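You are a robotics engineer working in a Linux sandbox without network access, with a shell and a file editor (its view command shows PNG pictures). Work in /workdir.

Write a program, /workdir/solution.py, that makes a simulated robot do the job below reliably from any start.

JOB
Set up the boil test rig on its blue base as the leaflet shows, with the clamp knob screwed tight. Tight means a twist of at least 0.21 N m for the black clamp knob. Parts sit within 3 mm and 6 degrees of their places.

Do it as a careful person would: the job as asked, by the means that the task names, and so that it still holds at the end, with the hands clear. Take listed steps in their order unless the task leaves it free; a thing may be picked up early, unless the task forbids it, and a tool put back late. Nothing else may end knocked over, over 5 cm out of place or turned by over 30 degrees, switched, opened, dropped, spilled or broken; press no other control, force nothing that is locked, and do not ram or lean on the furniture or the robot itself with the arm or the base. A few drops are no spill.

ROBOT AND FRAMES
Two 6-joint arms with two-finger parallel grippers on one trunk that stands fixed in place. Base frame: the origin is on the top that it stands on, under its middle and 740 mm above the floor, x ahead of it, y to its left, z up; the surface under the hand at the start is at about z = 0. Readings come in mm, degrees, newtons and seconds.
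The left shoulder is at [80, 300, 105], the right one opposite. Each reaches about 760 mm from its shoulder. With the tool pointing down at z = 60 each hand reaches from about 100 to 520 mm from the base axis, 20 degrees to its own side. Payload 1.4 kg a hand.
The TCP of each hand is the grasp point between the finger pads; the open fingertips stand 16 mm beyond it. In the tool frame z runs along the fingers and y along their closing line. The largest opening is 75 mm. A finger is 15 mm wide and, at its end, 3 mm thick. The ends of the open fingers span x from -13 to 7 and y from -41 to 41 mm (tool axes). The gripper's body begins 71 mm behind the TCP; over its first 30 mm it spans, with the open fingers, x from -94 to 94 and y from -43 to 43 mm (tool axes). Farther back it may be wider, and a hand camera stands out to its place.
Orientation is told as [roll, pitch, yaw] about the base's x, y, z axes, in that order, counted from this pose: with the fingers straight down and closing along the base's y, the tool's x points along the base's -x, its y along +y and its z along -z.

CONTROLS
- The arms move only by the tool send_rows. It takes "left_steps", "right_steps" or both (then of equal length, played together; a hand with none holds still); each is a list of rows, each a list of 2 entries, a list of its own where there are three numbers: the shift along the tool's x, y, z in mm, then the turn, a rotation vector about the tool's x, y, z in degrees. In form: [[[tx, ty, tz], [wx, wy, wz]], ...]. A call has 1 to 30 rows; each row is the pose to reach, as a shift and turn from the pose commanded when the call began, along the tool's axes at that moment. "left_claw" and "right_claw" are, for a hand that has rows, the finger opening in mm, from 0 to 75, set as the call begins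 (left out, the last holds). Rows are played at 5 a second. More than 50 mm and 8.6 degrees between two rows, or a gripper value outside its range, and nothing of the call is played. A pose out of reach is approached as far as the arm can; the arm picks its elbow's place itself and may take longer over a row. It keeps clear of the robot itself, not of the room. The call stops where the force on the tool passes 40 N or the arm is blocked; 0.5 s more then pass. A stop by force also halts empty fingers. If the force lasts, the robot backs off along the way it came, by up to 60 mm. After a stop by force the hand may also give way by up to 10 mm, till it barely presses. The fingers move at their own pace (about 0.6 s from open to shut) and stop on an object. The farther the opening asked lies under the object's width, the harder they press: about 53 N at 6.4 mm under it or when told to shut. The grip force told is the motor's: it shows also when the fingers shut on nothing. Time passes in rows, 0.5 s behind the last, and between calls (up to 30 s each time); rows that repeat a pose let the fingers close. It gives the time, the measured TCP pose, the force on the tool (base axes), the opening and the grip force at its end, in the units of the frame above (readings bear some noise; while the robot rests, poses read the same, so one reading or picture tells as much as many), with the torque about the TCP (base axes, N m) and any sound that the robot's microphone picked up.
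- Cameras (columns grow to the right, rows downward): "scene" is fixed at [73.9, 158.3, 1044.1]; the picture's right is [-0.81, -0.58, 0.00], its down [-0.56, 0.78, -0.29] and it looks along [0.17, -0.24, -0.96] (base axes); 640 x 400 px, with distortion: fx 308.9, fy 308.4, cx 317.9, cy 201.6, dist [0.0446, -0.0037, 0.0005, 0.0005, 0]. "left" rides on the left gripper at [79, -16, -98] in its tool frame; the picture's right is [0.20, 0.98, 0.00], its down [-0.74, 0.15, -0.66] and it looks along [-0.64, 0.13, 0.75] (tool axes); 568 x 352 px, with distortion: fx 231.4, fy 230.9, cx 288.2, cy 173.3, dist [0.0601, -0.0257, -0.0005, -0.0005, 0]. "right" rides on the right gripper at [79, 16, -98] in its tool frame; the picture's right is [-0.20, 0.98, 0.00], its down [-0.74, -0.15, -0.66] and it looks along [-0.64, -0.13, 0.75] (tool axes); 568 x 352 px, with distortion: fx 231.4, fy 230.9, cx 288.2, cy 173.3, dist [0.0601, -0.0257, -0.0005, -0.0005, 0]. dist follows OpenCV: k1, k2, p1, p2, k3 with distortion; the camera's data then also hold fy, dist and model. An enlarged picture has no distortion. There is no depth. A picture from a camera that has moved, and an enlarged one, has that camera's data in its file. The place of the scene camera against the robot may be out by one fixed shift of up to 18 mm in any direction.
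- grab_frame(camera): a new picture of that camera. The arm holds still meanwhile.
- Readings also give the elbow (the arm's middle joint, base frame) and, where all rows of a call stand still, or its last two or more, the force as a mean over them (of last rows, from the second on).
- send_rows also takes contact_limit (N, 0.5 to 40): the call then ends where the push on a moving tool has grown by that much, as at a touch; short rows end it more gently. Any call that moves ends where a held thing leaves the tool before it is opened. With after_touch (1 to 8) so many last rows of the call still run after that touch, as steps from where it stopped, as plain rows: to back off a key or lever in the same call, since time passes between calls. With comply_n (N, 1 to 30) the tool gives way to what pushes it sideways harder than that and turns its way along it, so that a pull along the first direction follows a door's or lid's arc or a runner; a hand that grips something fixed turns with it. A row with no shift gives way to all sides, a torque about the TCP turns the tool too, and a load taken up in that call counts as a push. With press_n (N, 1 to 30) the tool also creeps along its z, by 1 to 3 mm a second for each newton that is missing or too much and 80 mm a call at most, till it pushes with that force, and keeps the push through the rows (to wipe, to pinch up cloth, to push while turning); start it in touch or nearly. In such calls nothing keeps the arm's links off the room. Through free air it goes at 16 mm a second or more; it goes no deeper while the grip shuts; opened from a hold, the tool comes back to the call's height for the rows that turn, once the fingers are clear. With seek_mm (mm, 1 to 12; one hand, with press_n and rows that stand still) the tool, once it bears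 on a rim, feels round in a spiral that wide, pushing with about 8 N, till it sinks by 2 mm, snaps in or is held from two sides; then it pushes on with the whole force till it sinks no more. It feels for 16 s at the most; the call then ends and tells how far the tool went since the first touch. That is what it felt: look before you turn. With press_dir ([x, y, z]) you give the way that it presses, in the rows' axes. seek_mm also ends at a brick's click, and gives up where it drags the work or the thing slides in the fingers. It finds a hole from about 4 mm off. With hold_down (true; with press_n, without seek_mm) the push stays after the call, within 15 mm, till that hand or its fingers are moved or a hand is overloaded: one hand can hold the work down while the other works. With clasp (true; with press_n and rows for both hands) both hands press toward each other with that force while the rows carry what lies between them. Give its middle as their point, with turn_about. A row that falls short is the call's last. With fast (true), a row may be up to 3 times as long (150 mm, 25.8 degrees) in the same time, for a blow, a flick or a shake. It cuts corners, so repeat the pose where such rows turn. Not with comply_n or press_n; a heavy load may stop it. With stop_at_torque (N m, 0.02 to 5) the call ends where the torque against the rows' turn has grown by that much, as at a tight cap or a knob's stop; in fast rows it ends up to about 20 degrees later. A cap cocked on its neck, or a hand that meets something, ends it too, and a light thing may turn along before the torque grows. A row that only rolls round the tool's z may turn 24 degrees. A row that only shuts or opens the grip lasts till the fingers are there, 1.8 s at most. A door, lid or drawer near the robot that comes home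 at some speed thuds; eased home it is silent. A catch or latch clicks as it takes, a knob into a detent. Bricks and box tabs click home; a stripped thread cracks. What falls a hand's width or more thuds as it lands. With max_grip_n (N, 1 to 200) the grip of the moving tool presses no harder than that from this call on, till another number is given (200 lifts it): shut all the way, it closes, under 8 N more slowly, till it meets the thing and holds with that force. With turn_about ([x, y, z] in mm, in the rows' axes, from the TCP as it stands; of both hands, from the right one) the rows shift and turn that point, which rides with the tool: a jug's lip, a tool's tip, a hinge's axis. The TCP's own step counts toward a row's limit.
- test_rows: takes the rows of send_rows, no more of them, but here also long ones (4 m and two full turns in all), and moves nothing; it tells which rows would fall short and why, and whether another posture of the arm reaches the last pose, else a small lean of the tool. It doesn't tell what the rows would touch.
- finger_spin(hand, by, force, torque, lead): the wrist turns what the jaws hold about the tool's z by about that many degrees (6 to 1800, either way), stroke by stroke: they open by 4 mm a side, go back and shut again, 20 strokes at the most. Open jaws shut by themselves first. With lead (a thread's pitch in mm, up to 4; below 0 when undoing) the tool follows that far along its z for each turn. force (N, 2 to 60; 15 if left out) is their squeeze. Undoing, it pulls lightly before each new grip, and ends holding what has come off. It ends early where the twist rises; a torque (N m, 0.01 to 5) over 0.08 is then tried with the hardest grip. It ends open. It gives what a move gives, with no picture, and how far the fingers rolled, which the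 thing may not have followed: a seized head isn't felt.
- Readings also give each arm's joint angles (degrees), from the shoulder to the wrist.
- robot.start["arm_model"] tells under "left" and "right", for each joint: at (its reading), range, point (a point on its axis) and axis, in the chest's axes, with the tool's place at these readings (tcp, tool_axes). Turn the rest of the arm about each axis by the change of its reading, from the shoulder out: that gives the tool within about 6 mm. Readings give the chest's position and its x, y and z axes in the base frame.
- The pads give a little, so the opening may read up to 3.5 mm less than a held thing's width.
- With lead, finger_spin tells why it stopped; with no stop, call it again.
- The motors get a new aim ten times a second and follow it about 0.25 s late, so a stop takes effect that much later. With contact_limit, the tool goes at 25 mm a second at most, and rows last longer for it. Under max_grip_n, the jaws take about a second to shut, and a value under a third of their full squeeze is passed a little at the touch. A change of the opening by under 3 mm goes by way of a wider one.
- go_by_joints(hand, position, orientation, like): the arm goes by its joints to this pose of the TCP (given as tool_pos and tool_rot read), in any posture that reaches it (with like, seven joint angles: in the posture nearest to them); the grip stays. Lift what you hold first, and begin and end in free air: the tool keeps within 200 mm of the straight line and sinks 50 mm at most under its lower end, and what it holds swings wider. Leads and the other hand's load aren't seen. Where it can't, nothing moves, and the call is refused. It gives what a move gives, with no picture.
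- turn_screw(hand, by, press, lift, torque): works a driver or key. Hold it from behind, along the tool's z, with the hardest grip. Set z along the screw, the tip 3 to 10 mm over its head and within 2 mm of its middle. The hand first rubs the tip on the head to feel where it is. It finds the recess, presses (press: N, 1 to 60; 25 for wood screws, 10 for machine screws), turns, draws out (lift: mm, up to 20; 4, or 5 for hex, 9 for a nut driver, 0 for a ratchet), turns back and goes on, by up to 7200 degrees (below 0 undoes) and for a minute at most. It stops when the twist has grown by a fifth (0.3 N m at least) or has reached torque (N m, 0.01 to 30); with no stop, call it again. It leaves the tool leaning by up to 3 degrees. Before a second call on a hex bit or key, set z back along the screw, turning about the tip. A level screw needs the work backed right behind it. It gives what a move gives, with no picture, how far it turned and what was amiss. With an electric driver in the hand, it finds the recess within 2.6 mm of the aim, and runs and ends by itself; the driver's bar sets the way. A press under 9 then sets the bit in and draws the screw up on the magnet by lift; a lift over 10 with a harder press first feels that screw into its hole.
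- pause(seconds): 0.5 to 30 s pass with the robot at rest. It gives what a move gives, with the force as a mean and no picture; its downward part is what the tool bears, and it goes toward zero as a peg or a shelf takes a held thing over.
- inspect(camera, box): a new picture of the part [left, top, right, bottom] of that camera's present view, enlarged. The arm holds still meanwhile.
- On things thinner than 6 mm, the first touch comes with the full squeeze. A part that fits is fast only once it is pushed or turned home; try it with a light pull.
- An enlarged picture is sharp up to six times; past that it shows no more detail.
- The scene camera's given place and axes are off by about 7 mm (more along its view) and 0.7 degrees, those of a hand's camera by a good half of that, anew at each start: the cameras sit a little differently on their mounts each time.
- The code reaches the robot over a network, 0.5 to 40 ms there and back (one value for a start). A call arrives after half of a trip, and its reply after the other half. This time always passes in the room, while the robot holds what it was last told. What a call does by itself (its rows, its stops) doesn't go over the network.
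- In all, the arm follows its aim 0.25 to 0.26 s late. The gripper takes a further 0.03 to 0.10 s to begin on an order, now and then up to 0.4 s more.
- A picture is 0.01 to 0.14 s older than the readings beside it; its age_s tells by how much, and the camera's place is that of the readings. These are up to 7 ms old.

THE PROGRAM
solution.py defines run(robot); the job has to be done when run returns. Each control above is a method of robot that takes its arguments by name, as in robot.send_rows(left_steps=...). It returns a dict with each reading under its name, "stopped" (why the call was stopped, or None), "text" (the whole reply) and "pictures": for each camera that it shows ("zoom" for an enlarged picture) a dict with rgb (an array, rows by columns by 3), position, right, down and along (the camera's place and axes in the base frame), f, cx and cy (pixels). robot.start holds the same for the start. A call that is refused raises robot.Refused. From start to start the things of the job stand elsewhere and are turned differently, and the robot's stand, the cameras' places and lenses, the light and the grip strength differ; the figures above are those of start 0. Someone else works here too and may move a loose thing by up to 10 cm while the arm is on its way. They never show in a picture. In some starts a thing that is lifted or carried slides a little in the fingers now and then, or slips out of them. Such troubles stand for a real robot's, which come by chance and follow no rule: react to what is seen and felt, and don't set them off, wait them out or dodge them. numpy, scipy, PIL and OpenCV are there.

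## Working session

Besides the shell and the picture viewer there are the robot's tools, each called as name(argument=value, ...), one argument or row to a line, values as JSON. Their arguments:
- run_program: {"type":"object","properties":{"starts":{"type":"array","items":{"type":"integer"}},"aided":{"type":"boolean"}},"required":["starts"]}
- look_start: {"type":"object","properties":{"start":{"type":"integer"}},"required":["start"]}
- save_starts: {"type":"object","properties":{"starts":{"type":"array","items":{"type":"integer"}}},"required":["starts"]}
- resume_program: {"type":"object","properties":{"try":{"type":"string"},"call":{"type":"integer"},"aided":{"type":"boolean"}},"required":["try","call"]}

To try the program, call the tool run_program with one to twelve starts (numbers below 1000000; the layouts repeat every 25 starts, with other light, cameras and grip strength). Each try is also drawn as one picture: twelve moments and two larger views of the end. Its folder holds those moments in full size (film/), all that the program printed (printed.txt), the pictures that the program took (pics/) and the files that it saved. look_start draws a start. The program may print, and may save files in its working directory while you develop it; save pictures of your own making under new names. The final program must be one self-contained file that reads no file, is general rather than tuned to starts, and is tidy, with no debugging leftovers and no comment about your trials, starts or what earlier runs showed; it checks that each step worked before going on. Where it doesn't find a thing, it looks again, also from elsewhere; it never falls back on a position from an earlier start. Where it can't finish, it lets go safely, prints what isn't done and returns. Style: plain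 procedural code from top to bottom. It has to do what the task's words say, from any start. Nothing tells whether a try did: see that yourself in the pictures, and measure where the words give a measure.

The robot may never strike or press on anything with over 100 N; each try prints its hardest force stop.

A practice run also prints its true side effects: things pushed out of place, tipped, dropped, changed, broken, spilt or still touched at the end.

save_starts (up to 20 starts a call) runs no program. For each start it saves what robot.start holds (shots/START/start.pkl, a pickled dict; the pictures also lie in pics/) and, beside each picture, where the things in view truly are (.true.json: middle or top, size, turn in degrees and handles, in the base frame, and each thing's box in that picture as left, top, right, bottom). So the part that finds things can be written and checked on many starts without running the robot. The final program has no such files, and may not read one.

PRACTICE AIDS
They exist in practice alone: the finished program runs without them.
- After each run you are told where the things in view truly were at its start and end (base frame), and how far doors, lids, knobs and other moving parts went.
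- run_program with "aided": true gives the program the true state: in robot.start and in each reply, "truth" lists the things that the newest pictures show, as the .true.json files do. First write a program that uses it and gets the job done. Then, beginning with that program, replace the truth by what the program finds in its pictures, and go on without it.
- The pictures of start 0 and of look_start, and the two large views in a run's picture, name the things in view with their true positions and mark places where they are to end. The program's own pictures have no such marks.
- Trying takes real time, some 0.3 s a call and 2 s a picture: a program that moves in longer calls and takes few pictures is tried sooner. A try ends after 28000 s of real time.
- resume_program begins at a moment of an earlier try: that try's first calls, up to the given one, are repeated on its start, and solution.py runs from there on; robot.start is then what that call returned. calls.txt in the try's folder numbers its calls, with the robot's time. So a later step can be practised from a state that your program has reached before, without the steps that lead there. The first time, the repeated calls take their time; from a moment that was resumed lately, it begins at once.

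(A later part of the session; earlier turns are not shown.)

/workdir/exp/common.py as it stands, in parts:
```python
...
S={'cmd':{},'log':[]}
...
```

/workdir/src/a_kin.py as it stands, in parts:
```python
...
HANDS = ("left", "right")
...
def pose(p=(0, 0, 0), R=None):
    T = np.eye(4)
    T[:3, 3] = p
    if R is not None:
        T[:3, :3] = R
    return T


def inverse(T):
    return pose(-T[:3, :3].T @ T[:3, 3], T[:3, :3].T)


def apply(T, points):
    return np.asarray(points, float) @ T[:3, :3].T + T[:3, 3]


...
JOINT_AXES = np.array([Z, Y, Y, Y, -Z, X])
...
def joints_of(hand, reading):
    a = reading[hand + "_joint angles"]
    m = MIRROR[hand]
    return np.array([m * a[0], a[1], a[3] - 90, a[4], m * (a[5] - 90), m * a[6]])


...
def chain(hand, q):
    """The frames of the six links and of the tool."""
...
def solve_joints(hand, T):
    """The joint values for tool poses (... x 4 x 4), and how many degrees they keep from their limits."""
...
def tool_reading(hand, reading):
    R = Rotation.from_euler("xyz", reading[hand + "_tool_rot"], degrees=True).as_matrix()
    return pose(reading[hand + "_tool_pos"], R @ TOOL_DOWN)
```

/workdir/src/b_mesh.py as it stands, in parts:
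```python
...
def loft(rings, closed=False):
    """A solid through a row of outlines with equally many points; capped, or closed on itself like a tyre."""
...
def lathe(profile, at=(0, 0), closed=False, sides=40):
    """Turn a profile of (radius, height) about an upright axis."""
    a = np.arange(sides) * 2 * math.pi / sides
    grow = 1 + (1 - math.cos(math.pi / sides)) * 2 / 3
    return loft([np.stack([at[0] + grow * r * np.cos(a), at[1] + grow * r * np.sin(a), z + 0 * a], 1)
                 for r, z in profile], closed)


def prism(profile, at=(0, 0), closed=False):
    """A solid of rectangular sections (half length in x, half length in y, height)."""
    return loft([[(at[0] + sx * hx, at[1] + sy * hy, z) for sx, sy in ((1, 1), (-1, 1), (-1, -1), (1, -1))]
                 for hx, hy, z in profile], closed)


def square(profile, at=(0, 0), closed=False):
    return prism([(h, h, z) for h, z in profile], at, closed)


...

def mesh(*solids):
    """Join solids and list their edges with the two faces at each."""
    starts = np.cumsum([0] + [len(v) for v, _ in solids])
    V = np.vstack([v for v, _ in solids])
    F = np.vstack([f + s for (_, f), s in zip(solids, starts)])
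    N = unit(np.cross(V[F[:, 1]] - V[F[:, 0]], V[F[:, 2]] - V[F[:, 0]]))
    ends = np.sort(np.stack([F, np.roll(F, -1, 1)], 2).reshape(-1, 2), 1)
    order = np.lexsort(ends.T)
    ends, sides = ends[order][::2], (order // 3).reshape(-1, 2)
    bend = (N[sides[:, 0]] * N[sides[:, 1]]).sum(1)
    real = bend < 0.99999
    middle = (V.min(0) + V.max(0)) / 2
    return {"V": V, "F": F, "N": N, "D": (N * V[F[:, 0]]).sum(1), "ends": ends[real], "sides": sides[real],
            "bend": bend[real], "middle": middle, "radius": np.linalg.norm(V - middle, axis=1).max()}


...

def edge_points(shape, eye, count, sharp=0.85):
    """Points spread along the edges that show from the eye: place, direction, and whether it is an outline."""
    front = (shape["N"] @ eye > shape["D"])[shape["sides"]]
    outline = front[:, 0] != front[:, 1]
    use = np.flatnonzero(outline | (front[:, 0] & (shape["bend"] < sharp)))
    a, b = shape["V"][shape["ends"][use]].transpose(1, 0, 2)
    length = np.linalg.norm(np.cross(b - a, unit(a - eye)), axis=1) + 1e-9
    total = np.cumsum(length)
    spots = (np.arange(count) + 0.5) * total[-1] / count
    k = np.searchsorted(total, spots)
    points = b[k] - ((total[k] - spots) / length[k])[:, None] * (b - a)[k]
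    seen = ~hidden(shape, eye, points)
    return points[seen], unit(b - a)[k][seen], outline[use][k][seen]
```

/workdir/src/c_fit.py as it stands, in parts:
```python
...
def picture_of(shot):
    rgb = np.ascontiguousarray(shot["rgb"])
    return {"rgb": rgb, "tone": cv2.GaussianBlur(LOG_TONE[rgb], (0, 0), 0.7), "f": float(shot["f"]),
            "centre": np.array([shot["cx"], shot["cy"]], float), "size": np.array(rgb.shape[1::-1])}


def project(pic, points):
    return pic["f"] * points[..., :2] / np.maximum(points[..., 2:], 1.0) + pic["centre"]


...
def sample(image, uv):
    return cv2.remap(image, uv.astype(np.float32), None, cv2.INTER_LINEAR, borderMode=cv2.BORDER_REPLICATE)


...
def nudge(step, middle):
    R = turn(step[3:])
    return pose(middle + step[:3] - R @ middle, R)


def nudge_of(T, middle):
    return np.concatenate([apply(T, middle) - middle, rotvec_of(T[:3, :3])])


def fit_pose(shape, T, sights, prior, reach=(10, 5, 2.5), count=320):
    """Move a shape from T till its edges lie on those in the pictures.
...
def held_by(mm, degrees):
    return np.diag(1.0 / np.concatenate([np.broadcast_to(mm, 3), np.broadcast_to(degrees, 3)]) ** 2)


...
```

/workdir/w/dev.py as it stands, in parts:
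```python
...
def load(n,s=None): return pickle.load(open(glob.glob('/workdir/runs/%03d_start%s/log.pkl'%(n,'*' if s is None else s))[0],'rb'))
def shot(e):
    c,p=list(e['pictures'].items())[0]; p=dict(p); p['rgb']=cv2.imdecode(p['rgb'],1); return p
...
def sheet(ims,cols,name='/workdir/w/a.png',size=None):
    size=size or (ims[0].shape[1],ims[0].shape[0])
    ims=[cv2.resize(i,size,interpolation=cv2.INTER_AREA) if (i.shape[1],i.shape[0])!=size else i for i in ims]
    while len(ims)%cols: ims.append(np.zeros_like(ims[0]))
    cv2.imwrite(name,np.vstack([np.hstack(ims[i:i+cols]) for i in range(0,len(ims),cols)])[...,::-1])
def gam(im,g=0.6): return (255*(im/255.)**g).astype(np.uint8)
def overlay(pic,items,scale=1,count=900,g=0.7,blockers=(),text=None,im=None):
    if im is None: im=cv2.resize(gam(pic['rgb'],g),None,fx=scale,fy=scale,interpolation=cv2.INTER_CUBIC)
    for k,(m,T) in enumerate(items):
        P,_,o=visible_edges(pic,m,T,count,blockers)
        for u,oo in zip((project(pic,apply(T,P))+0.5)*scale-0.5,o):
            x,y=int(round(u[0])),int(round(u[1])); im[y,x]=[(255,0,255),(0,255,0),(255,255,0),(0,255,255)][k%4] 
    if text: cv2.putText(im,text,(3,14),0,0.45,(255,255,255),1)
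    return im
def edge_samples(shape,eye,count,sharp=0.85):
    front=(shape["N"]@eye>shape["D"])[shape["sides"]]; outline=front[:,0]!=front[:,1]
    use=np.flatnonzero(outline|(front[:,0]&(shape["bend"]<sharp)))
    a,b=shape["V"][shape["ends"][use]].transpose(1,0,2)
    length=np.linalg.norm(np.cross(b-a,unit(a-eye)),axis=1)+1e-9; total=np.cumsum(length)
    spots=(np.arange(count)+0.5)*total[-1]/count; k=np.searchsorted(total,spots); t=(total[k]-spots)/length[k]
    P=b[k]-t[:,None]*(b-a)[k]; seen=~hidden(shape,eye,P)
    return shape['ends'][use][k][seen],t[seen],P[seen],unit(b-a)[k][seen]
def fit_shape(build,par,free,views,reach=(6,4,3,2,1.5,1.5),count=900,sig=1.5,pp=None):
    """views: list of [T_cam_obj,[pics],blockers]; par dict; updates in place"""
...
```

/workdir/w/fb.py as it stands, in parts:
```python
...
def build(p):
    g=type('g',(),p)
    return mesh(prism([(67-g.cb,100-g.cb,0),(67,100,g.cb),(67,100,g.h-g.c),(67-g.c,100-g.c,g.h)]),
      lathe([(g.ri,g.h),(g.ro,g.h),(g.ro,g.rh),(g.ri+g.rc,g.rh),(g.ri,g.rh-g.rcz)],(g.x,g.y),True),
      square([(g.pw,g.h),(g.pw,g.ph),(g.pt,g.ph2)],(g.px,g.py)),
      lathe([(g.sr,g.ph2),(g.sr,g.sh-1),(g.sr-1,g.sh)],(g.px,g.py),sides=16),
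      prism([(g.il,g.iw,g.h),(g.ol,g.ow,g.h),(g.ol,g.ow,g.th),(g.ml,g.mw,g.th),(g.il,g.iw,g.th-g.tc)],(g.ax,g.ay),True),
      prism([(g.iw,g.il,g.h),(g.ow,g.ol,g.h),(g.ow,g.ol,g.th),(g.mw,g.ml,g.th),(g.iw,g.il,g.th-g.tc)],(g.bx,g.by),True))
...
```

View /workdir/w/a.png

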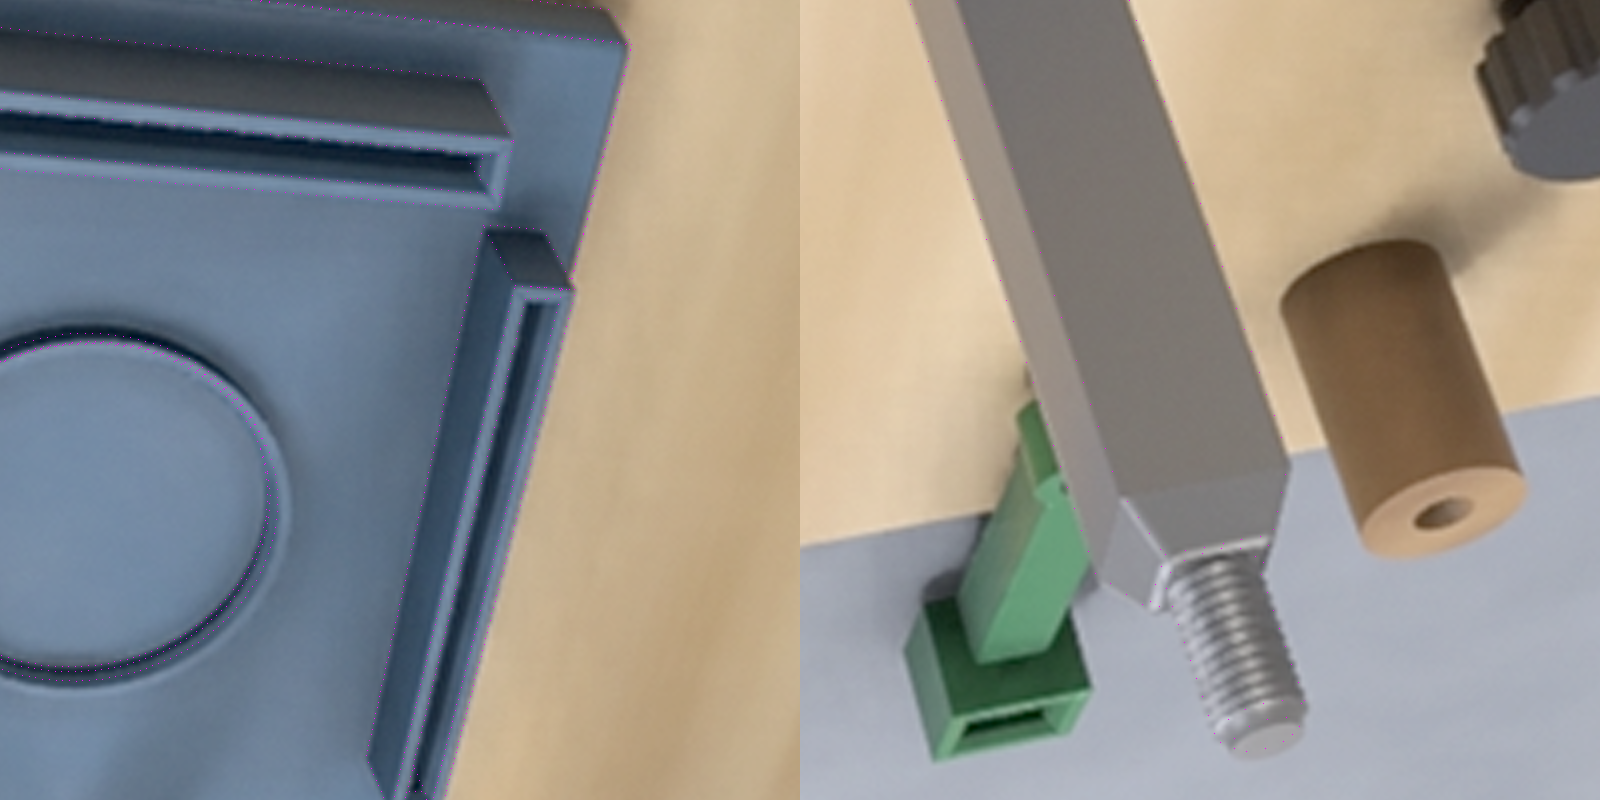

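```bash
cd /workdir/w; cat > cal.py <<'E'
from dev import *
from scipy.optimize import least_squares
par,res,meta=pickle.load(open('base2.pkl','rb'))
CAM={'left':pose([79,-16.3,-98],Rotation.from_matrix([[0.2032,-0.7382,-0.6432],[0.9791,0.1535,0.1333],[0,-0.6568,0.7541]]).as_matrix()),
     'right':pose([79,16.3,-98],Rotation.from_matrix([[-0.2032,-0.7382,-0.6432],[0.9791,-0.1535,-0.1333],[0,-0.6568,0.7541]]).as_matrix())}
B=pose([314,-20,9]); mid=np.array([0,0,91.5])
MASS=[(1,1.47,[0,0,132]),(2,.98,[122,0,54]),(3,.47,[55,0,30]),(4,.40,[30,0,0]),(5,.6,[85,0,0])]
def grav(h,q):
    F=chain(h,q); t=np.zeros(6)
    for j in range(6):
        ax=F[j][:3,:3]@JOINT_AXES[j]
        for i,m,c in MASS:
            if i>=j: t[j]+=np.cross(apply(F[i],c)-F[j][:3,3],-Z*9.81*m/1000)@ax
    return t
for h in HANDS:
    D=[(r,m) for r,m in zip(res,meta) if m[0]==h]
    Q=[];G=[];S=[];O=[]
    for r,m in D:
        Tr=tool_reading(h,m[1]); q=solve_joints(h,m[2]@inverse(CAM[h]))[0]; q=solve_joints(h,Tr)[0]
        qc=solve_joints(h,m[3][h])[0]
        S.append(np.sign(q-(Q[-1] if Q else q))); Q.append(q); G.append(grav(h,q)); O.append(nudge_of(inverse(CAM[h])@inverse(Tr)@m[2],0*X))
    print(h,'given cam vs reading',np.mean(O,0),np.std(O,0))
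    print('raw err',np.array([nudge_of(inverse(chain(h,q)[-1])@B@inverse(r[0])@inverse(CAM[h]),0*X) for q,(r,m) in zip(Q,D)])[:5])
    for name,use in [('off',[1,0,0,0]),('off+grav',[1,1,0,0]),('+sign g',[1,1,1,0]),('+dir',[1,1,1,1])]:
        def f(x,raw=False):
            out=[]
            for q,g,s,(r,m) in zip(Q,G,S,D):
                dq=x[:6]+use[1]*x[12:18]*g+use[2]*x[18:24]*np.tanh(g/0.05)+use[3]*x[24:30]*s
                C=chain(h,q+dq)[-1]@CAM[h]@nudge(x[6:12],0*X)
                e=nudge_of(inverse(r[0])@inverse(C)@B@nudge(x[30:36],0*X),0*X)
                out.append(e if raw else e/[.5,.5,.5,.12,.12,.12])
            return np.array(out) if raw else np.r_[np.ravel(out),x[:6]/2,x[6:9]/3,x[9:12]/.7,x[12:18]/2,x[18:24]/1,x[24:30]/.5,x[30:33]/.5,x[33:36]/.1]
        s=least_squares(f,np.zeros(36)); x=s.x
        print(name,'rms',f(x,True).std(0),'\n   off',x[:6],'cam',x[6:12],'\n   g',x[12:18],'sg',x[18:24],'dir',x[24:30],'base',x[30:])
    print(np.hstack([f(x,True),G]))
E
python3 cal.py
```

```text
left given cam vs reading [-0.52  0.04 -0.18  0.03 -0.04  0.04] [0.25 0.21 0.21 0.03 0.03 0.03]
raw err [[ 6.82  2.91 -2.67 -2.74  0.88  1.18]
 [ 6.88  1.99 -2.79 -2.82 -0.03  1.45]
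 [ 7.57  0.19 -1.69 -0.46  2.61  1.5 ]
 [ 8.83 -0.17 -0.97 -0.55  2.6   1.7 ]
 [10.58 -1.97  1.1   0.73  2.99  1.8 ]]
off rms [0.87 0.69 0.31 0.14 0.14 0.14] 
   off [-1.15 -0.52  1.57 -1.7  -3.08  0.71] cam [ 2.09 -1.08 -7.29 -0.16  0.2   0.03] 
   g [ 0. -0. -0.  0. -0.  0.] sg [ 0.  0.  0. -0. -0.  0.] dir [ 0. -0.  0.  0.  0.  0.] base [ 0.43  1.03  1.05 -0.08  0.16 -0.28]
off+grav rms [0.73 0.64 0.32 0.11 0.08 0.13] 
   off [-1.21 -0.83  1.08 -1.54 -3.11  0.59] cam [ 1.87 -3.45 -5.12 -0.26  0.22  0.06] 
   g [0.   0.04 0.03 0.49 0.79 0.  ] sg [-0.  0.  0. -0. -0.  0.] dir [ 0.  0.  0.  0. -0.  0.] base [ 0.23  0.93  0.01 -0.05  0.1  -0.21]
+sign g rms [0.73 0.64 0.32 0.11 0.08 0.13] 
   off [-1.22 -0.68  0.89 -1.25 -3.12  0.57] cam [ 1.87 -3.45 -5.16 -0.26  0.22  0.06] 
   g [0.   0.04 0.03 0.5  0.66 0.  ] sg [ 0.   -0.17  0.22 -0.32  0.02 -0.  ] dir [-0.  0.  0. -0. -0. -0.] base [ 0.22  0.92  0.01 -0.06  0.1  -0.21]
+dir rms [0.54 0.5  0.39 0.1  0.08 0.1 ] 
   off [-1.28 -0.55  0.75 -1.11 -3.17  0.46] cam [ 1.69 -3.74 -4.91 -0.26  0.27  0.11] 
   g [0.   0.04 0.02 0.46 0.37 0.  ] sg [ 0.   -0.14  0.19 -0.28  0.03  0.  ] dir [-0.08 -0.05 -0.02 -0.03 -0.1  -0.06] base [ 0.42  0.48  0.01 -0.04  0.12 -0.17]
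[[-0.62 -0.16  0.31 -0.14  0.11  0.05  0.    3.02  4.78  0.9   0.06  0.  ]
 [-0.67  0.    0.    0.11  0.   -0.1   0.    2.19  5.75  1.02  0.12 -0.  ]
 [-0.06 -0.14 -0.04  0.03  0.05 -0.01  0.    2.66  5.53  0.94 -0.15  0.  ]
 [-0.55 -0.4  -0.02 -0.08  0.03 -0.05  0.    1.83  5.43  0.84 -0.18 -0.  ]
 [-0.23 -0.04  0.07 -0.06  0.08  0.    0.    3.92  5.11  0.23 -0.39 -0.  ]
 [ 0.5   0.44 -0.72 -0.01  0.03  0.1   0.    4.45  5.01  0.25 -0.3  -0.  ]
 [-0.41  0.15  0.84  0.21 -0.03 -0.17  0.    7.01  5.11  0.81  0.02 -0.  ]
 [ 0.93  1.57  0.14 -0.02 -0.02  0.26  0.    2.75  5.25  0.95 -0.16 -0.  ]
 [ 0.46 -0.32 -0.15 -0.05  0.02  0.08  0.    4.87  5.39  0.54 -0.3  -0.  ]
 [-0.06 -0.59 -0.66 -0.04 -0.08 -0.    0.    3.14  5.14  0.39 -0.31  0.  ]
 [-0.41 -0.28  0.16  0.01 -0.17  0.04  0.    1.19  5.66  1.09 -0.06  0.  ]
 [ 0.19  0.04  0.37  0.21 -0.02  0.03  0.    6.25  5.17  0.45 -0.17  0.  ]
 [ 1.21  0.19 -0.39  0.06 -0.17  0.09  0.    0.96  5.68  0.97  0.09 -0.  ]
 [ 0.05 -0.22  0.4  -0.07 -0.03  0.12  0.    2.8   5.52  0.79 -0.24 -0.  ]
 [-0.44 -0.76 -0.41 -0.02 -0.04 -0.14  0.    5.66  5.07  0.44 -0.1   0.  ]
 [-0.31  0.07  0.06 -0.08  0.07 -0.06  0.    2.61  5.27  0.62 -0.26  0.  ]]
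right given cam vs reading [-0.63  1.68 -0.02  0.01 -0.04 -0.01] [0.59 0.29 0.29 0.03 0.03 0.02]
raw err [[12.11 -3.07 -3.09  1.23  3.22 -0.96]
 [11.18 -0.45 -4.34 -0.02  3.4  -0.75]
 [12.8   2.19 -1.63 -0.94  2.98 -0.44]
 [10.23 -6.5  -2.39  2.6   1.85 -1.29]
 [ 9.76  1.7  -3.02 -1.52  2.74 -1.11]]
off rms [1.11 0.79 0.56 0.13 0.1  0.17] 
   off [ 0.52 -0.08  1.09  0.4   2.6  -0.65] cam [-1.94  0.8  -8.54  0.14 -0.18 -0.02] 
   g [ 0. -0.  0. -0.  0. -0.] sg [ 0.  0. -0. -0.  0. -0.] dir [-0.  0.  0. -0. -0. -0.] base [-1.79 -0.96  1.12  0.23  0.1  -0.18]
off+grav rms [0.7  0.8  0.51 0.09 0.08 0.14] 
   off [ 0.51  0.41 -0.4   1.16  2.42 -0.65] cam [-1.67 -2.75 -5.53  0.1  -0.24 -0.12] 
   g [-0.   -0.05  0.06  0.44  1.46 -0.  ] sg [-0.  0. -0.  0.  0. -0.] dir [-0. -0.  0. -0. -0.  0.] base [-1.63 -0.71  0.06  0.14  0.18 -0.19]
+sign g rms [0.7  0.79 0.51 0.09 0.08 0.14] 
   off [ 0.52  0.32 -0.34  0.94  2.41 -0.64] cam [-1.68 -2.81 -5.53  0.1  -0.24 -0.12] 
   g [ 0.   -0.05  0.06  0.44  1.32  0.  ] sg [ 0.    0.08 -0.09  0.23  0.04 -0.  ] dir [-0. -0. -0.  0.  0.  0.] base [-1.65 -0.72  0.07  0.14  0.18 -0.2 ]
+dir rms [0.57 0.71 0.49 0.09 0.08 0.12] 
   off [ 0.46  0.41 -0.48  0.9   2.44 -0.68] cam [-1.55 -2.73 -5.36  0.11 -0.21 -0.11] 
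   g [-0.   -0.06  0.09  0.43  1.02  0.  ] sg [ 0.    0.1  -0.12  0.22  0.03  0.  ] dir [-0.1   0.01 -0.01  0.   -0.08 -0.04] base [-1.35 -0.51  0.08  0.15  0.17 -0.17]
[[ 1.5  -0.86 -1.03 -0.21 -0.1  -0.23  0.    3.89  5.36  0.63  0.09  0.  ]
 [ 0.56 -0.66  0.75 -0.09  0.07 -0.11  0.    5.11  4.98  0.52  0.22 -0.  ]
 [ 0.32  0.42 -0.39  0.11 -0.12  0.01  0.    2.08  5.33  0.7   0.32  0.  ]
 [-0.41 -0.   -0.19 -0.05 -0.02  0.1   0.    3.74  5.23  0.66  0.04 -0.  ]
 [-0.05  0.15  0.34 -0.06 -0.03  0.14  0.    3.75  5.04  0.65  0.16  0.  ]
 [ 0.05  0.98 -0.56  0.03 -0.16 -0.    0.    2.25  5.57  0.95  0.07 -0.  ]
 [ 0.19  0.01 -0.39  0.04  0.04  0.11  0.    3.96  5.26  0.39  0.31 -0.  ]
 [ 0.75 -1.58 -0.13 -0.16  0.03 -0.05  0.    4.29  5.14  0.6   0.25 -0.  ]
 [-0.95  0.99  0.65  0.02 -0.03  0.22  0.    4.57  4.9   1.02  0.05 -0.  ]
 [-0.03  0.13  0.06  0.02  0.01  0.15  0.    5.99  4.77  0.81 -0.04  0.  ]
 [-0.25 -0.44 -0.19  0.1  -0.04 -0.01  0.    2.88  5.4   1.    0.04  0.  ]
 [ 0.45  0.11 -0.29 -0.08 -0.02 -0.19  0.    4.81  5.63  0.83 -0.04  0.  ]
 [ 0.46 -0.28 -0.21  0.08 -0.06 -0.05  0.    3.01  5.76  1.02  0.2   0.  ]
 [-0.45  1.43  0.58  0.11  0.06  0.03  0.    3.53  5.04  0.23  0.28  0.  ]
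 [-0.46  0.06  0.33 -0.01 -0.03  0.02  0.    3.38  4.81  0.97  0.22  0.  ]
 [-0.34  0.03  0.59 -0.08  0.18  0.12  0.    4.73  5.26  0.75  0.15 -0.  ]]
```

```bash
cd /workdir/w; cat > cal2.py <<'E'
from dev import *
from fb import build
from scipy.optimize import least_squares
exec(open('cal.py').read().split('for h in HANDS:')[0].split('from scipy.optimize import least_squares')[1])
L=load(7,21); E=[e for e in L if e['tag']]
par.update(h=10,c=.6,rh=14,ri=29.2,ro=32,rc=1,ml=49,x=-5,y=22,px=-5,py=-68,ax=-5,ay=88,bx=55,by=22,ph=163.5,ph2=168.5,sh=184)
m=build(par)
P=[[picture_of(shot(a)),picture_of(shot(b))] for a,b in zip(E[:-1:2],E[1::2])]
def solve(res,src):
  X={}
  for h in HANDS:
    D=[(r,mm) for r,mm in zip(res,meta) if mm[0]==h]
    Q=[solve_joints(h,tool_reading(h,mm[1]))[0] if src==0 else joints_of(h,mm[1]) if src==1 else solve_joints(h,mm[2]@inverse(CAM[h]))[0] for r,mm in D]; G=[grav(h,q) for q in Q]
    def f(x,raw=False):
        out=[]
        for q,g,(r,mm) in zip(Q,G,D):
            C=chain(h,q+x[:6]+x[12:18]*g)[-1]@CAM[h]@nudge(x[6:12],0*X_)
            e=nudge_of(inverse(r[0])@inverse(C)@B@nudge(x[18:24],0*X_),0*X_)
            out.append(e if raw else e/[.5,.5,.5,.12,.12,.12])
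        return np.array(out) if raw else np.r_[np.ravel(out),x[:6]/2,x[6:9]/3,x[9:12]/.7,x[12:18]/1,x[18:21]/.5,x[21:24]/.1]
    x=least_squares(f,np.zeros(24)).x; print('  ',h,src,'rms',f(x,True).std(0),'cam',x[6:12],'g',x[12:18],'base',x[18:]); X[h]=x
  return X
X_=X
for k in (0.98,0.99,1,1.01,1.02):
    R=[]
    for r,ps in zip(res,P):
        T=r[0].copy(); T[2,3]*=k
        R.append(fit_pose(m,T,[({**p,'f':p['f']*k},np.eye(4),[]) for p in ps],held_by(15,4),(8,4,2.5,2),700))
    print(k,np.mean([r[1] for r in R])); x=solve(R,0)
    if k==1: pickle.dump(x,open('cal21.pkl','wb')); solve(R,1); solve(R,2)
E
python3 cal2.py
```

```text
0.98 0.7004377161946787
   left 0 rms [1.04 0.59 0.81 0.17 0.12 0.24] cam [ 2.55 -3.18  0.65 -0.36  0.31 -0.  ] g [ 0.    0.03 -0.    0.44  0.4  -0.  ] base [ 0.7   0.95  0.17  0.02  0.05 -0.32]
   right 0 rms [0.68 0.9  0.73 0.15 0.09 0.16] cam [-1.31 -2.18 -0.13  0.1  -0.43 -0.28] g [-0.   -0.06 -0.02  0.48  0.89 -0.  ] base [-1.45 -0.79  0.03  0.09  0.12 -0.14]
0.99 0.7073132458985958
   left 0 rms [0.91 0.43 0.56 0.13 0.09 0.15] cam [ 2.27 -3.17 -2.01 -0.29  0.27  0.03] g [ 0.    0.03 -0.01  0.47  0.56  0.  ] base [ 0.41  1.02  0.09  0.01  0.08 -0.27]
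   right 0 rms [0.67 0.84 0.49 0.12 0.07 0.14] cam [-1.28 -2.46 -2.93  0.09 -0.34 -0.23] g [ 0.   -0.05 -0.    0.47  1.11  0.  ] base [-1.63 -0.73  0.05  0.08  0.14 -0.19]
1 0.711272989236084
   left 0 rms [0.79 0.52 0.37 0.11 0.08 0.13] cam [ 1.98 -3.27 -4.67 -0.23  0.23  0.05] g [ 0.    0.04 -0.01  0.53  0.72  0.  ] base [ 0.16  1.07  0.   -0.01  0.09 -0.22]
   right 0 rms [0.71 0.85 0.47 0.11 0.08 0.13] cam [-1.2  -2.43 -5.94  0.09 -0.27 -0.21] g [-0.   -0.05  0.    0.44  1.3   0.  ] base [-1.88 -0.7   0.06  0.07  0.16 -0.25]
   left 1 rms [0.67 0.51 0.46 0.11 0.08 0.13] cam [ 2.04 -3.3  -5.03 -0.22  0.24  0.06] g [ 0.    0.05 -0.04  0.5   0.67  0.  ] base [ 0.19  1.23  0.1   0.02  0.06 -0.26]
   right 1 rms [0.82 0.88 0.58 0.1  0.08 0.14] cam [-1.37 -2.35 -6.36  0.15 -0.29 -0.19] g [-0.   -0.04  0.03  0.45  1.27 -0.  ] base [-1.93 -0.66  0.12  0.06  0.19 -0.26]
   left 2 rms [0.7  0.54 0.39 0.11 0.08 0.11] cam [ 2.12 -3.46 -4.76 -0.24  0.23  0.03] g [ 0.    0.04  0.01  0.55  0.61 -0.  ] base [ 0.04  1.19  0.04 -0.01  0.07 -0.22]
   right 2 rms [0.69 0.84 0.47 0.1  0.08 0.11] cam [-1.07 -2.31 -6.4   0.08 -0.26 -0.21] g [ 0.   -0.04 -0.06  0.49  1.35  0.  ] base [-1.77 -0.44  0.23  0.06  0.2  -0.27]
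1.01 0.7112377275486341
   left 0 rms [0.71 0.76 0.46 0.12 0.09 0.2 ] cam [ 1.81 -3.49 -7.29 -0.19  0.18  0.05] g [ 0.    0.05 -0.01  0.59  0.88 -0.  ] base [-0.03  1.12 -0.09 -0.02  0.12 -0.19]
   right 0 rms [0.76 1.02 0.65 0.15 0.09 0.15] cam [-1.23 -2.83 -8.62  0.08 -0.18 -0.16] g [-0.   -0.05  0.03  0.44  1.54  0.  ] base [-2.11 -0.69  0.08  0.07  0.18 -0.29]
1.02 0.7068013746066103
   left 0 rms [0.67 1.07 0.76 0.15 0.11 0.29] cam [ 1.61 -3.72 -9.9  -0.14  0.13  0.06] g [-0.    0.05 -0.    0.64  1.03 -0.  ] base [-0.27  1.22 -0.17 -0.02  0.13 -0.15]
   right 0 rms [0.83 1.23 0.88 0.18 0.1  0.18] cam [ -1.28  -3.25 -11.24   0.07  -0.11  -0.11] g [-0.   -0.05  0.06  0.45  1.77 -0.  ] base [-2.21 -0.64  0.09  0.06  0.19 -0.32]
```

```bash
cd /workdir/w; cat > gr.py <<'E'
from dev import *
exec(open('cal.py').read().split('for h in HANDS:')[0].split('from scipy.optimize import least_squares')[1])
XC=pickle.load(open('cal21.pkl','rb'))
def true_tool(h,st):
    q=solve_joints(h,tool_reading(h,st))[0]; x=XC[h]
    return B@inverse(B@nudge(x[18:24],0*X))@chain(h,q+x[:6]+x[12:18]*grav(h,q))[-1]
def true_cam(h,st): return true_tool(h,st)@CAM[h]@nudge(XC[h][6:12],0*X)
def grid(im,pic,T,y,s):
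    for x in range(-120,101,20):
        for z in range(-200,41,20):
            u=(project(pic,apply(T,[x,y,z]))+.5)*s
            cv2.circle(im,tuple(int(a) for a in u),2 if x and z else 3,(255,0,0) if x and z else (0,255,0),-1)
if __name__=='__main__':
    L=load(6); E=[e for e in L if e['tag'] and e['tag'].startswith('grip') and e['kw']['camera']=='left']
    ims=[]
    for e in E[:2]:
        pic=picture_of(shot(e)); T=inverse(true_cam('left',e['state']))@true_tool('right',e['state']); print(inverse(T)[:3,3])
        # rectify to plane y=+40
        xs,zs=np.meshgrid(np.arange(-130,120,.3),np.arange(40,-200,-.3))
        for y in (42,0):
            im=sample(gam(pic['rgb'],.5),project(pic,apply(T,np.stack([xs,0*xs+y,zs],-1))))
            for x in range(-120,101,20): 
                for z in range(-180,41,20): cv2.circle(im,(int((x+130)/.3),int((40-z)/.3)),2,(255,0,0) if x and z else (0,255,0),-1)
            ims.append(im)
    sheet(ims[:2],2)
E
python3 gr.py
```

```text
[  11.59  360.7  -100.88]
[-145.02  321.82  -30.56]
```

View /workdir/w/a.png

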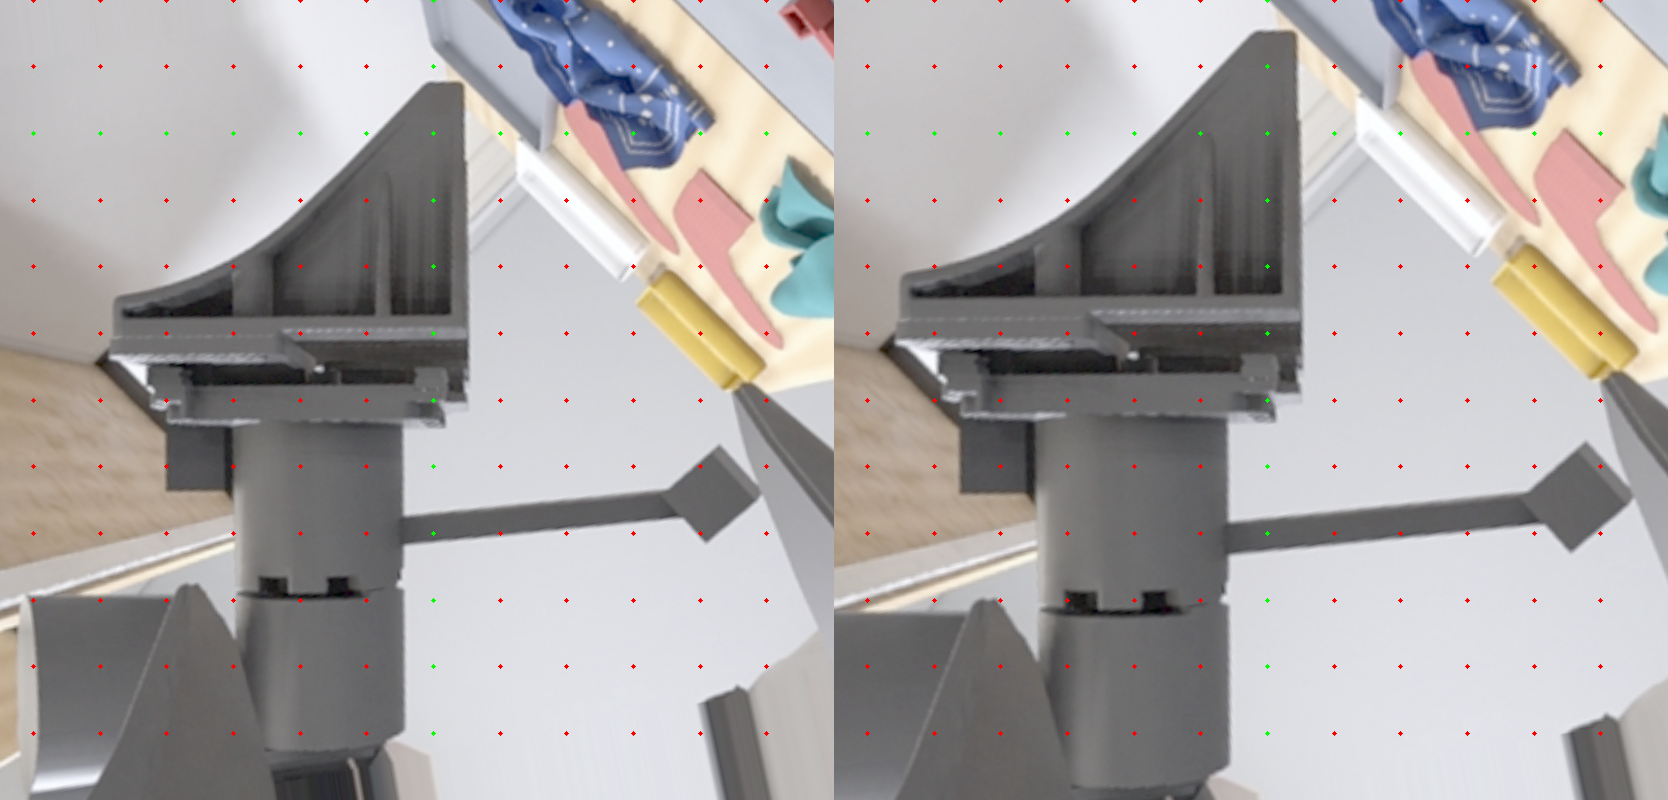

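```bash
cd /workdir/w; cat > gr2.py <<'E'
from gr import *
def finger(g,s,w):
    secs=[(g.zb,g.xf2,-62,g.yi2,g.yo2),(g.zk,g.xf1,g.xb1,g.yi1,g.yo1),(g.zt,g.xf0,g.xb0,g.yi0,g.yo0)]
    rings=[[(xf,s*(w/2+yi),z),(xf,s*(w/2+yo),z),(xb,s*(w/2+yo*g.k+yi*(1-g.k)),z),(xb,s*(w/2+yi),z)][::s] for z,xf,xb,yi,yo in secs]
    return loft(rings)
def mk(w): return lambda p: mesh(*[finger(type('g',(),p),s,w) for s in (1,-1)])
par=dict(zb=-45,xf2=7,yi2=1.5,yo2=25,zk=-12,xf1=7,xb1=-27,yi1=.3,yo1=8,zt=16,xf0=7,xb0=-2,yi0=0,yo0=2.5,k=1.0)
if __name__=='__main__':
    L=load(6); E=[e for e in L if e['tag'] and e['tag'].startswith('wz')]
    T=inverse(CAM['right']@nudge(XC['right'][6:12],0*X)); ims=[]
    for e in E:
        pic=picture_of(shot(e)); w=e['state']['right_grip_width']
        ims.append(overlay(pic,[(mk(w)(par),T)],1.6,2500,g=.5))
    sheet(ims,2)
E
python3 gr2.py
```

```text
(no output)
```

View /workdir/w/a.png

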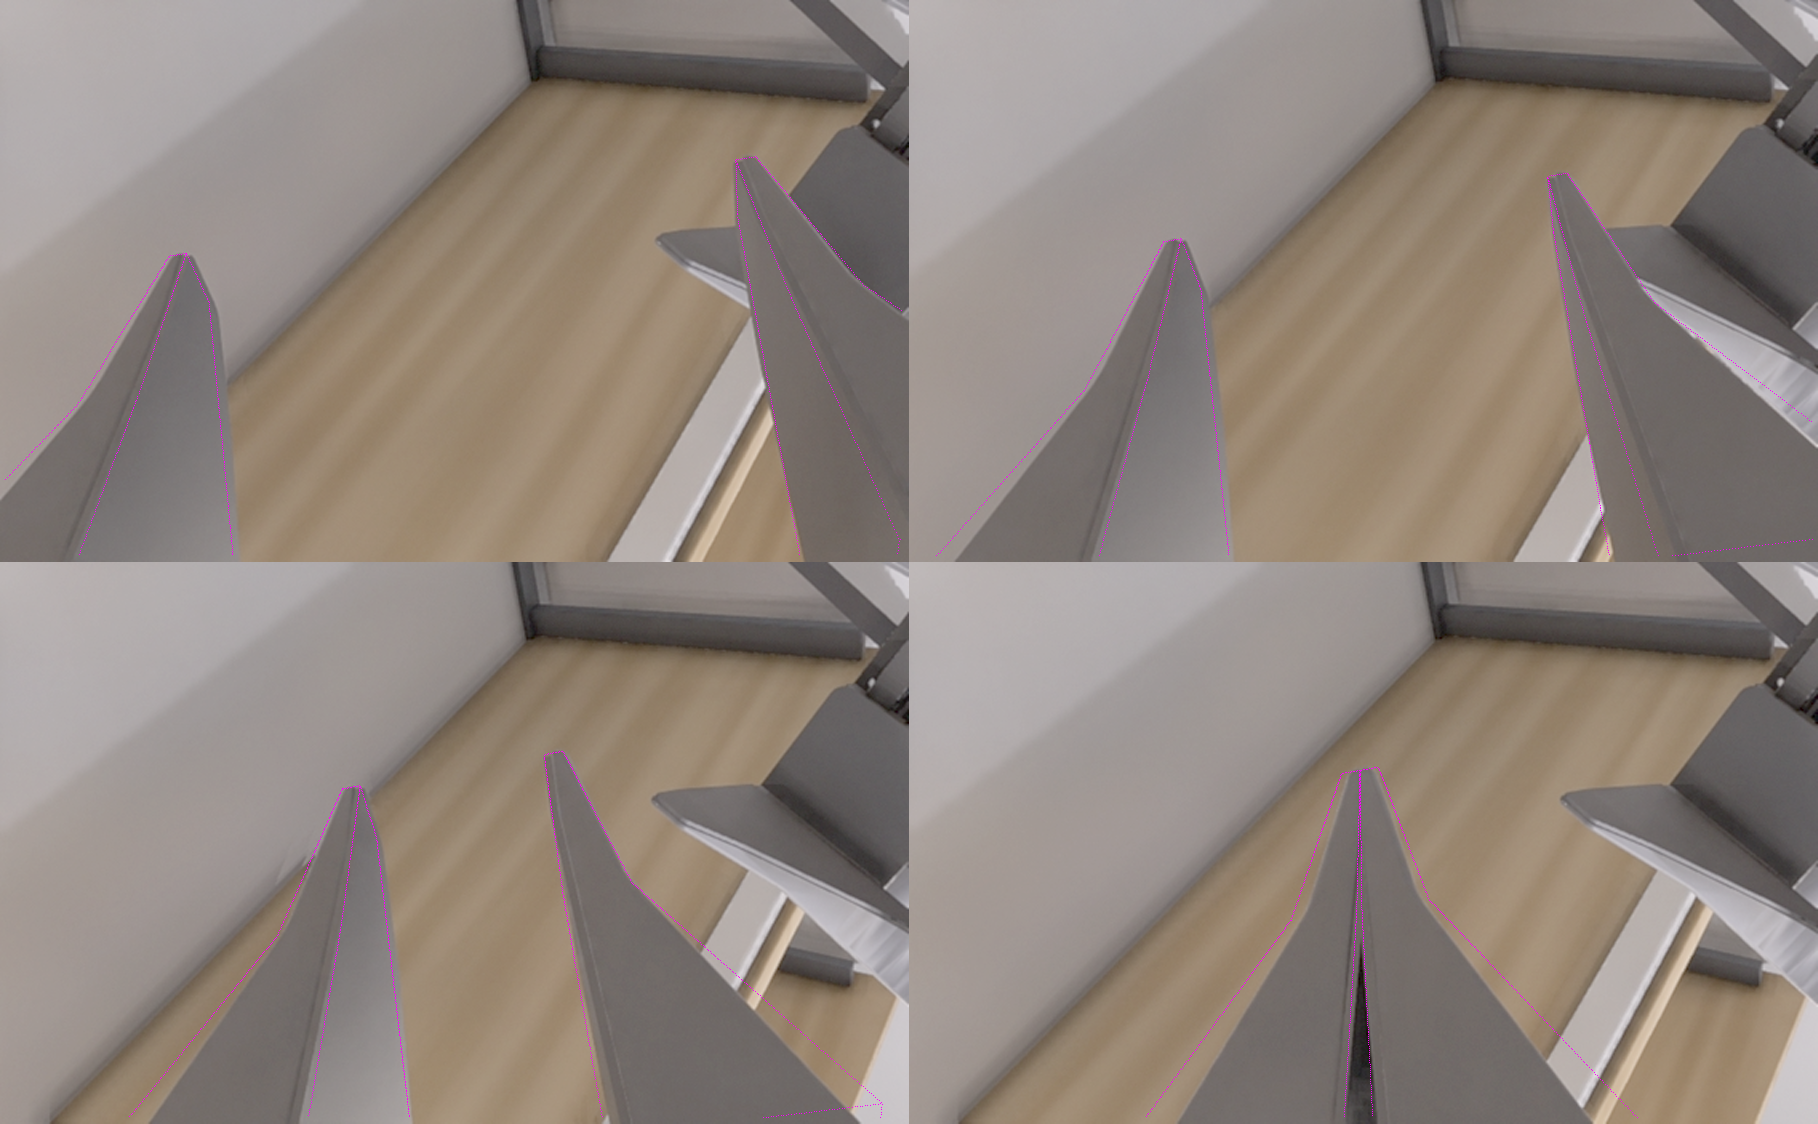

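```bash
cd /workdir; python3 - <<'E'
import re
s=open('src/b_mesh.py').read()
s=s.replace('def mesh(*solids):\n    """Join solids and list their edges with the two faces at each."""','def mesh(*solids, sharp=0.85):\n    """Join solids and list their edges with the two faces at each; sharp is the cosine under which a fold shows."""')
s=s.replace('"bend": bend[real]','"fold": bend[real] < sharp').replace('def edge_points(shape, eye, count, sharp=0.85)','def edge_points(shape, eye, count)').replace('(shape["bend"] < sharp)','shape["fold"]')
open('src/b_mesh.py','w').write(s)
s=open('w/dev.py').read().replace('(shape["bend"]<sharp)','shape["fold"]'); open('w/dev.py','w').write(s)
E
cd w; cat > gr3.py <<'E'
from gr2 import *
L=load(6); E=[e for e in L if e['tag'] in ('wz75','wz50','wz25')]
T=inverse(CAM['right']@nudge(XC['right'][6:12],0*X)); ims=[]
par.update(zb=-55,yo2=25,yi2=1.5,yo1=7.7,yo0=2.2,xb1=-27)
def finger(g,s,w):
    secs=[(g.zb,g.xf2,g.xb2,g.yi2,g.yo2),(g.zk,g.xf1,g.xb1,g.yi1,g.yo1),(g.zt,g.xf0,g.xb0,g.yi0,g.yo0)]
    return loft([[(xf,s*(w/2+yi),z),(xf,s*(w/2+yo),z),(xb,s*(w/2+yo),z),(xb,s*(w/2+yi),z)][::s] for z,xf,xb,yi,yo in secs])
par['xb2']=-66
for s in (1,-1):
    p=dict(par); b=lambda p: mesh(finger(type('g',(),p),s,0),sharp=-2)
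    views=[[T@pose(Y*s*e['state']['right_grip_width']/2),[picture_of(shot(e))]] for e in E]
    fit_shape(b,p,['yo2','yo1','yo0','zk','zt','xb1','xb0','yi0','yi1','yi2','xb2'],views,reach=(12,8,6,4,3,2,2),pp=held_by(.01,.01),sig=1.)
    ims.append(overlay(views[0][1][0],[(b(p),views[0][0])],1.6,1500,g=.5))
sheet(ims,2)
E
python3 gr3.py
cat > parts0.py <<'E'
from dev import *
def G(p): return type('g',(),p)
def tile(p): g=G(p); return mesh(lathe([(28-g.cb,-7),(28,-7+g.cb),(28,7-g.c),(28-g.c,7),(g.ri+g.ci,7),(g.ri,7-g.cz),(g.ri,g.fl)]))
def burner(p): g=G(p); return mesh(lathe([(20-g.cb,-11),(20,-11+g.cb),(20,11-g.c),(20-g.c,11),(g.ri+g.ci,11),(g.ri,11-g.cz),(g.ri,g.fl)]))
def wick(p): g=G(p); return mesh(lathe([(g.r-g.c,-15),(g.r,-15+g.c),(g.r,15-g.c),(g.r-g.c,15)]))
def simmer(p): g=G(p); return mesh(lathe([(g.rs,-6),(23,-6),(23,6-g.c),(23-g.c,6),(g.ri,6),(g.ri,g.zs),(g.rs,g.zs)],closed=True))
def spacer(p): g=G(p); return mesh(square([(g.i+g.c,-g.h),(g.o,-g.h),(g.o,g.h),(g.i+g.c,g.h),(g.i,g.h-g.cz),(g.i,-g.h+g.cz)],closed=True))
def pot(p): g=G(p); return mesh(lathe([(28-g.cb,-25),(28,-25+g.cb),(28,25),(g.ri,25),(g.ri,-23)]))
def lid(p): g=G(p); return mesh(lathe([(g.rp-g.cp,-8.5),(g.rp,g.z1),(29,g.z1),(29,g.z2),(g.rb,g.z2),(g.rb,8.5),(g.ri+g.ci,8.5),(g.ri,8.5-g.ci),(g.ri,-8.5)],closed=True))
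def bung(p): g=G(p); return mesh(lathe([(g.rp,-8.5),(g.rq,g.z1),(11,g.z1),(11,8.5),(g.rf,8.5),(g.ri,g.zf),(g.ri,-8.5)],closed=True))
def knob(p): g=G(p); return mesh(lathe([(g.rb,-11),(g.rb,g.z1),(g.r,g.z1),(g.r,11-g.c),(g.r-g.c,11)]))
def thermo(p): g=G(p); return mesh(lathe([(g.rt,-44),(g.rs,-44+g.lt),(g.rs,g.z1),(21,g.z1),(21,44)]))
def sleeve(g,x): return square([(g.i+g.c,-10),(g.o,-10),(g.o,10),(g.i+g.c,10),(g.i,10-g.c),(g.i,-10+g.c)],(x,0),True)
def arm(p): g=G(p); return mesh(sleeve(g,0),prism([(36,g.bw,g.b0),(36,g.bw,g.b1)],(47.4,0)),lathe([(g.ri,g.e0),(g.ro,g.e0),(g.ro,g.e1),(g.rf,g.e1),(g.ri,g.e1-g.cf)],(g.L,0),True,24))
def ring(p): g=G(p); return mesh(sleeve(g,0),prism([(23.5,g.bw,g.b0),(23.5,g.bw,g.b1)],(34.9,0)),lathe([(g.rl,g.e0),(g.ro,g.e0),(g.ro,g.e1),(g.ri+g.cf,g.e1),(g.ri,g.e1-g.cf),(g.ri,g.zl),(g.rl,g.zl)],(g.L,0),True))
def peg(p): g=G(p); return mesh(lathe([(g.r,0),(g.r,g.h),(g.rf,g.h),(g.ri,g.h-3),(g.ri,5)]))
PAR={'round heat tile':(tile,dict(cb=1,c=.5,ri=21,ci=1,cz=1.5,fl=1)),
'brass test burner':(burner,dict(cb=1,c=1.5,ri=12,ci=1.5,cz=1.5,fl=-7)),
'white wick roll':(wick,dict(r=11,c=1)),
'copper simmer ring':(simmer,dict(rs=21,c=1,ri=13,zs=1)),
'black spacer':(spacer,dict(i=7.6,c=2,cz=2,o=11.5,h=29.5)),
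'small test pot':(pot,dict(cb=2,ri=26.5)),
'cork lid':(lid,dict(rp=25,cp=1.5,z1=-3.5,z2=.5,rb=12,ri=7.5,ci=1)),
'orange probe bung':(bung,dict(rp=6.5,rq=7.3,z1=0,rf=6,ri=3.5,zf=3)),
'black clamp knob':(knob,dict(rb=10,z1=-3,r=15.5,c=1)),
'dial thermometer':(thermo,dict(rt=.5,rs=2,lt=5,z1=34)),
'green probe arm':(arm,dict(i=7.6,c=1.5,o=11.5,bw=6,b0=-2,b1=10,ri=3,ro=8.5,e0=-2,e1=10,rf=6,cf=4,L=90)),
'red pot ring':(ring,dict(i=7.6,c=1.5,o=11.5,bw=6,b0=-10,b1=2,rl=22,ro=32.5,e0=-10,e1=2,ri=29,cf=1,zl=-7,L=90)),
'peg':(peg,dict(r=14,h=40,rf=5,ri=3))}
E
```

```text
yo2=26.09(0.07) yo1=7.53(0.09) yo0=2.44(0.06) zk=-10.77(0.27) zt=15.91(0.13) xb1=-29.13(0.53) xb0=-5.36(0.48) yi0=-0.29(0.03) yi1=0.71(0.05) yi2=3.40(0.69) xb2=-65.87(1.00)
yo2=25.44(0.13) yo1=6.70(0.10) yo0=2.06(0.07) zk=-10.40(0.31) zt=15.86(0.13) xb1=-28.83(0.63) xb0=-4.69(0.26) yi0=-0.63(0.06) yi1=0.15(0.14) yi2=1.60(1.00) xb2=-65.98(1.00)
```

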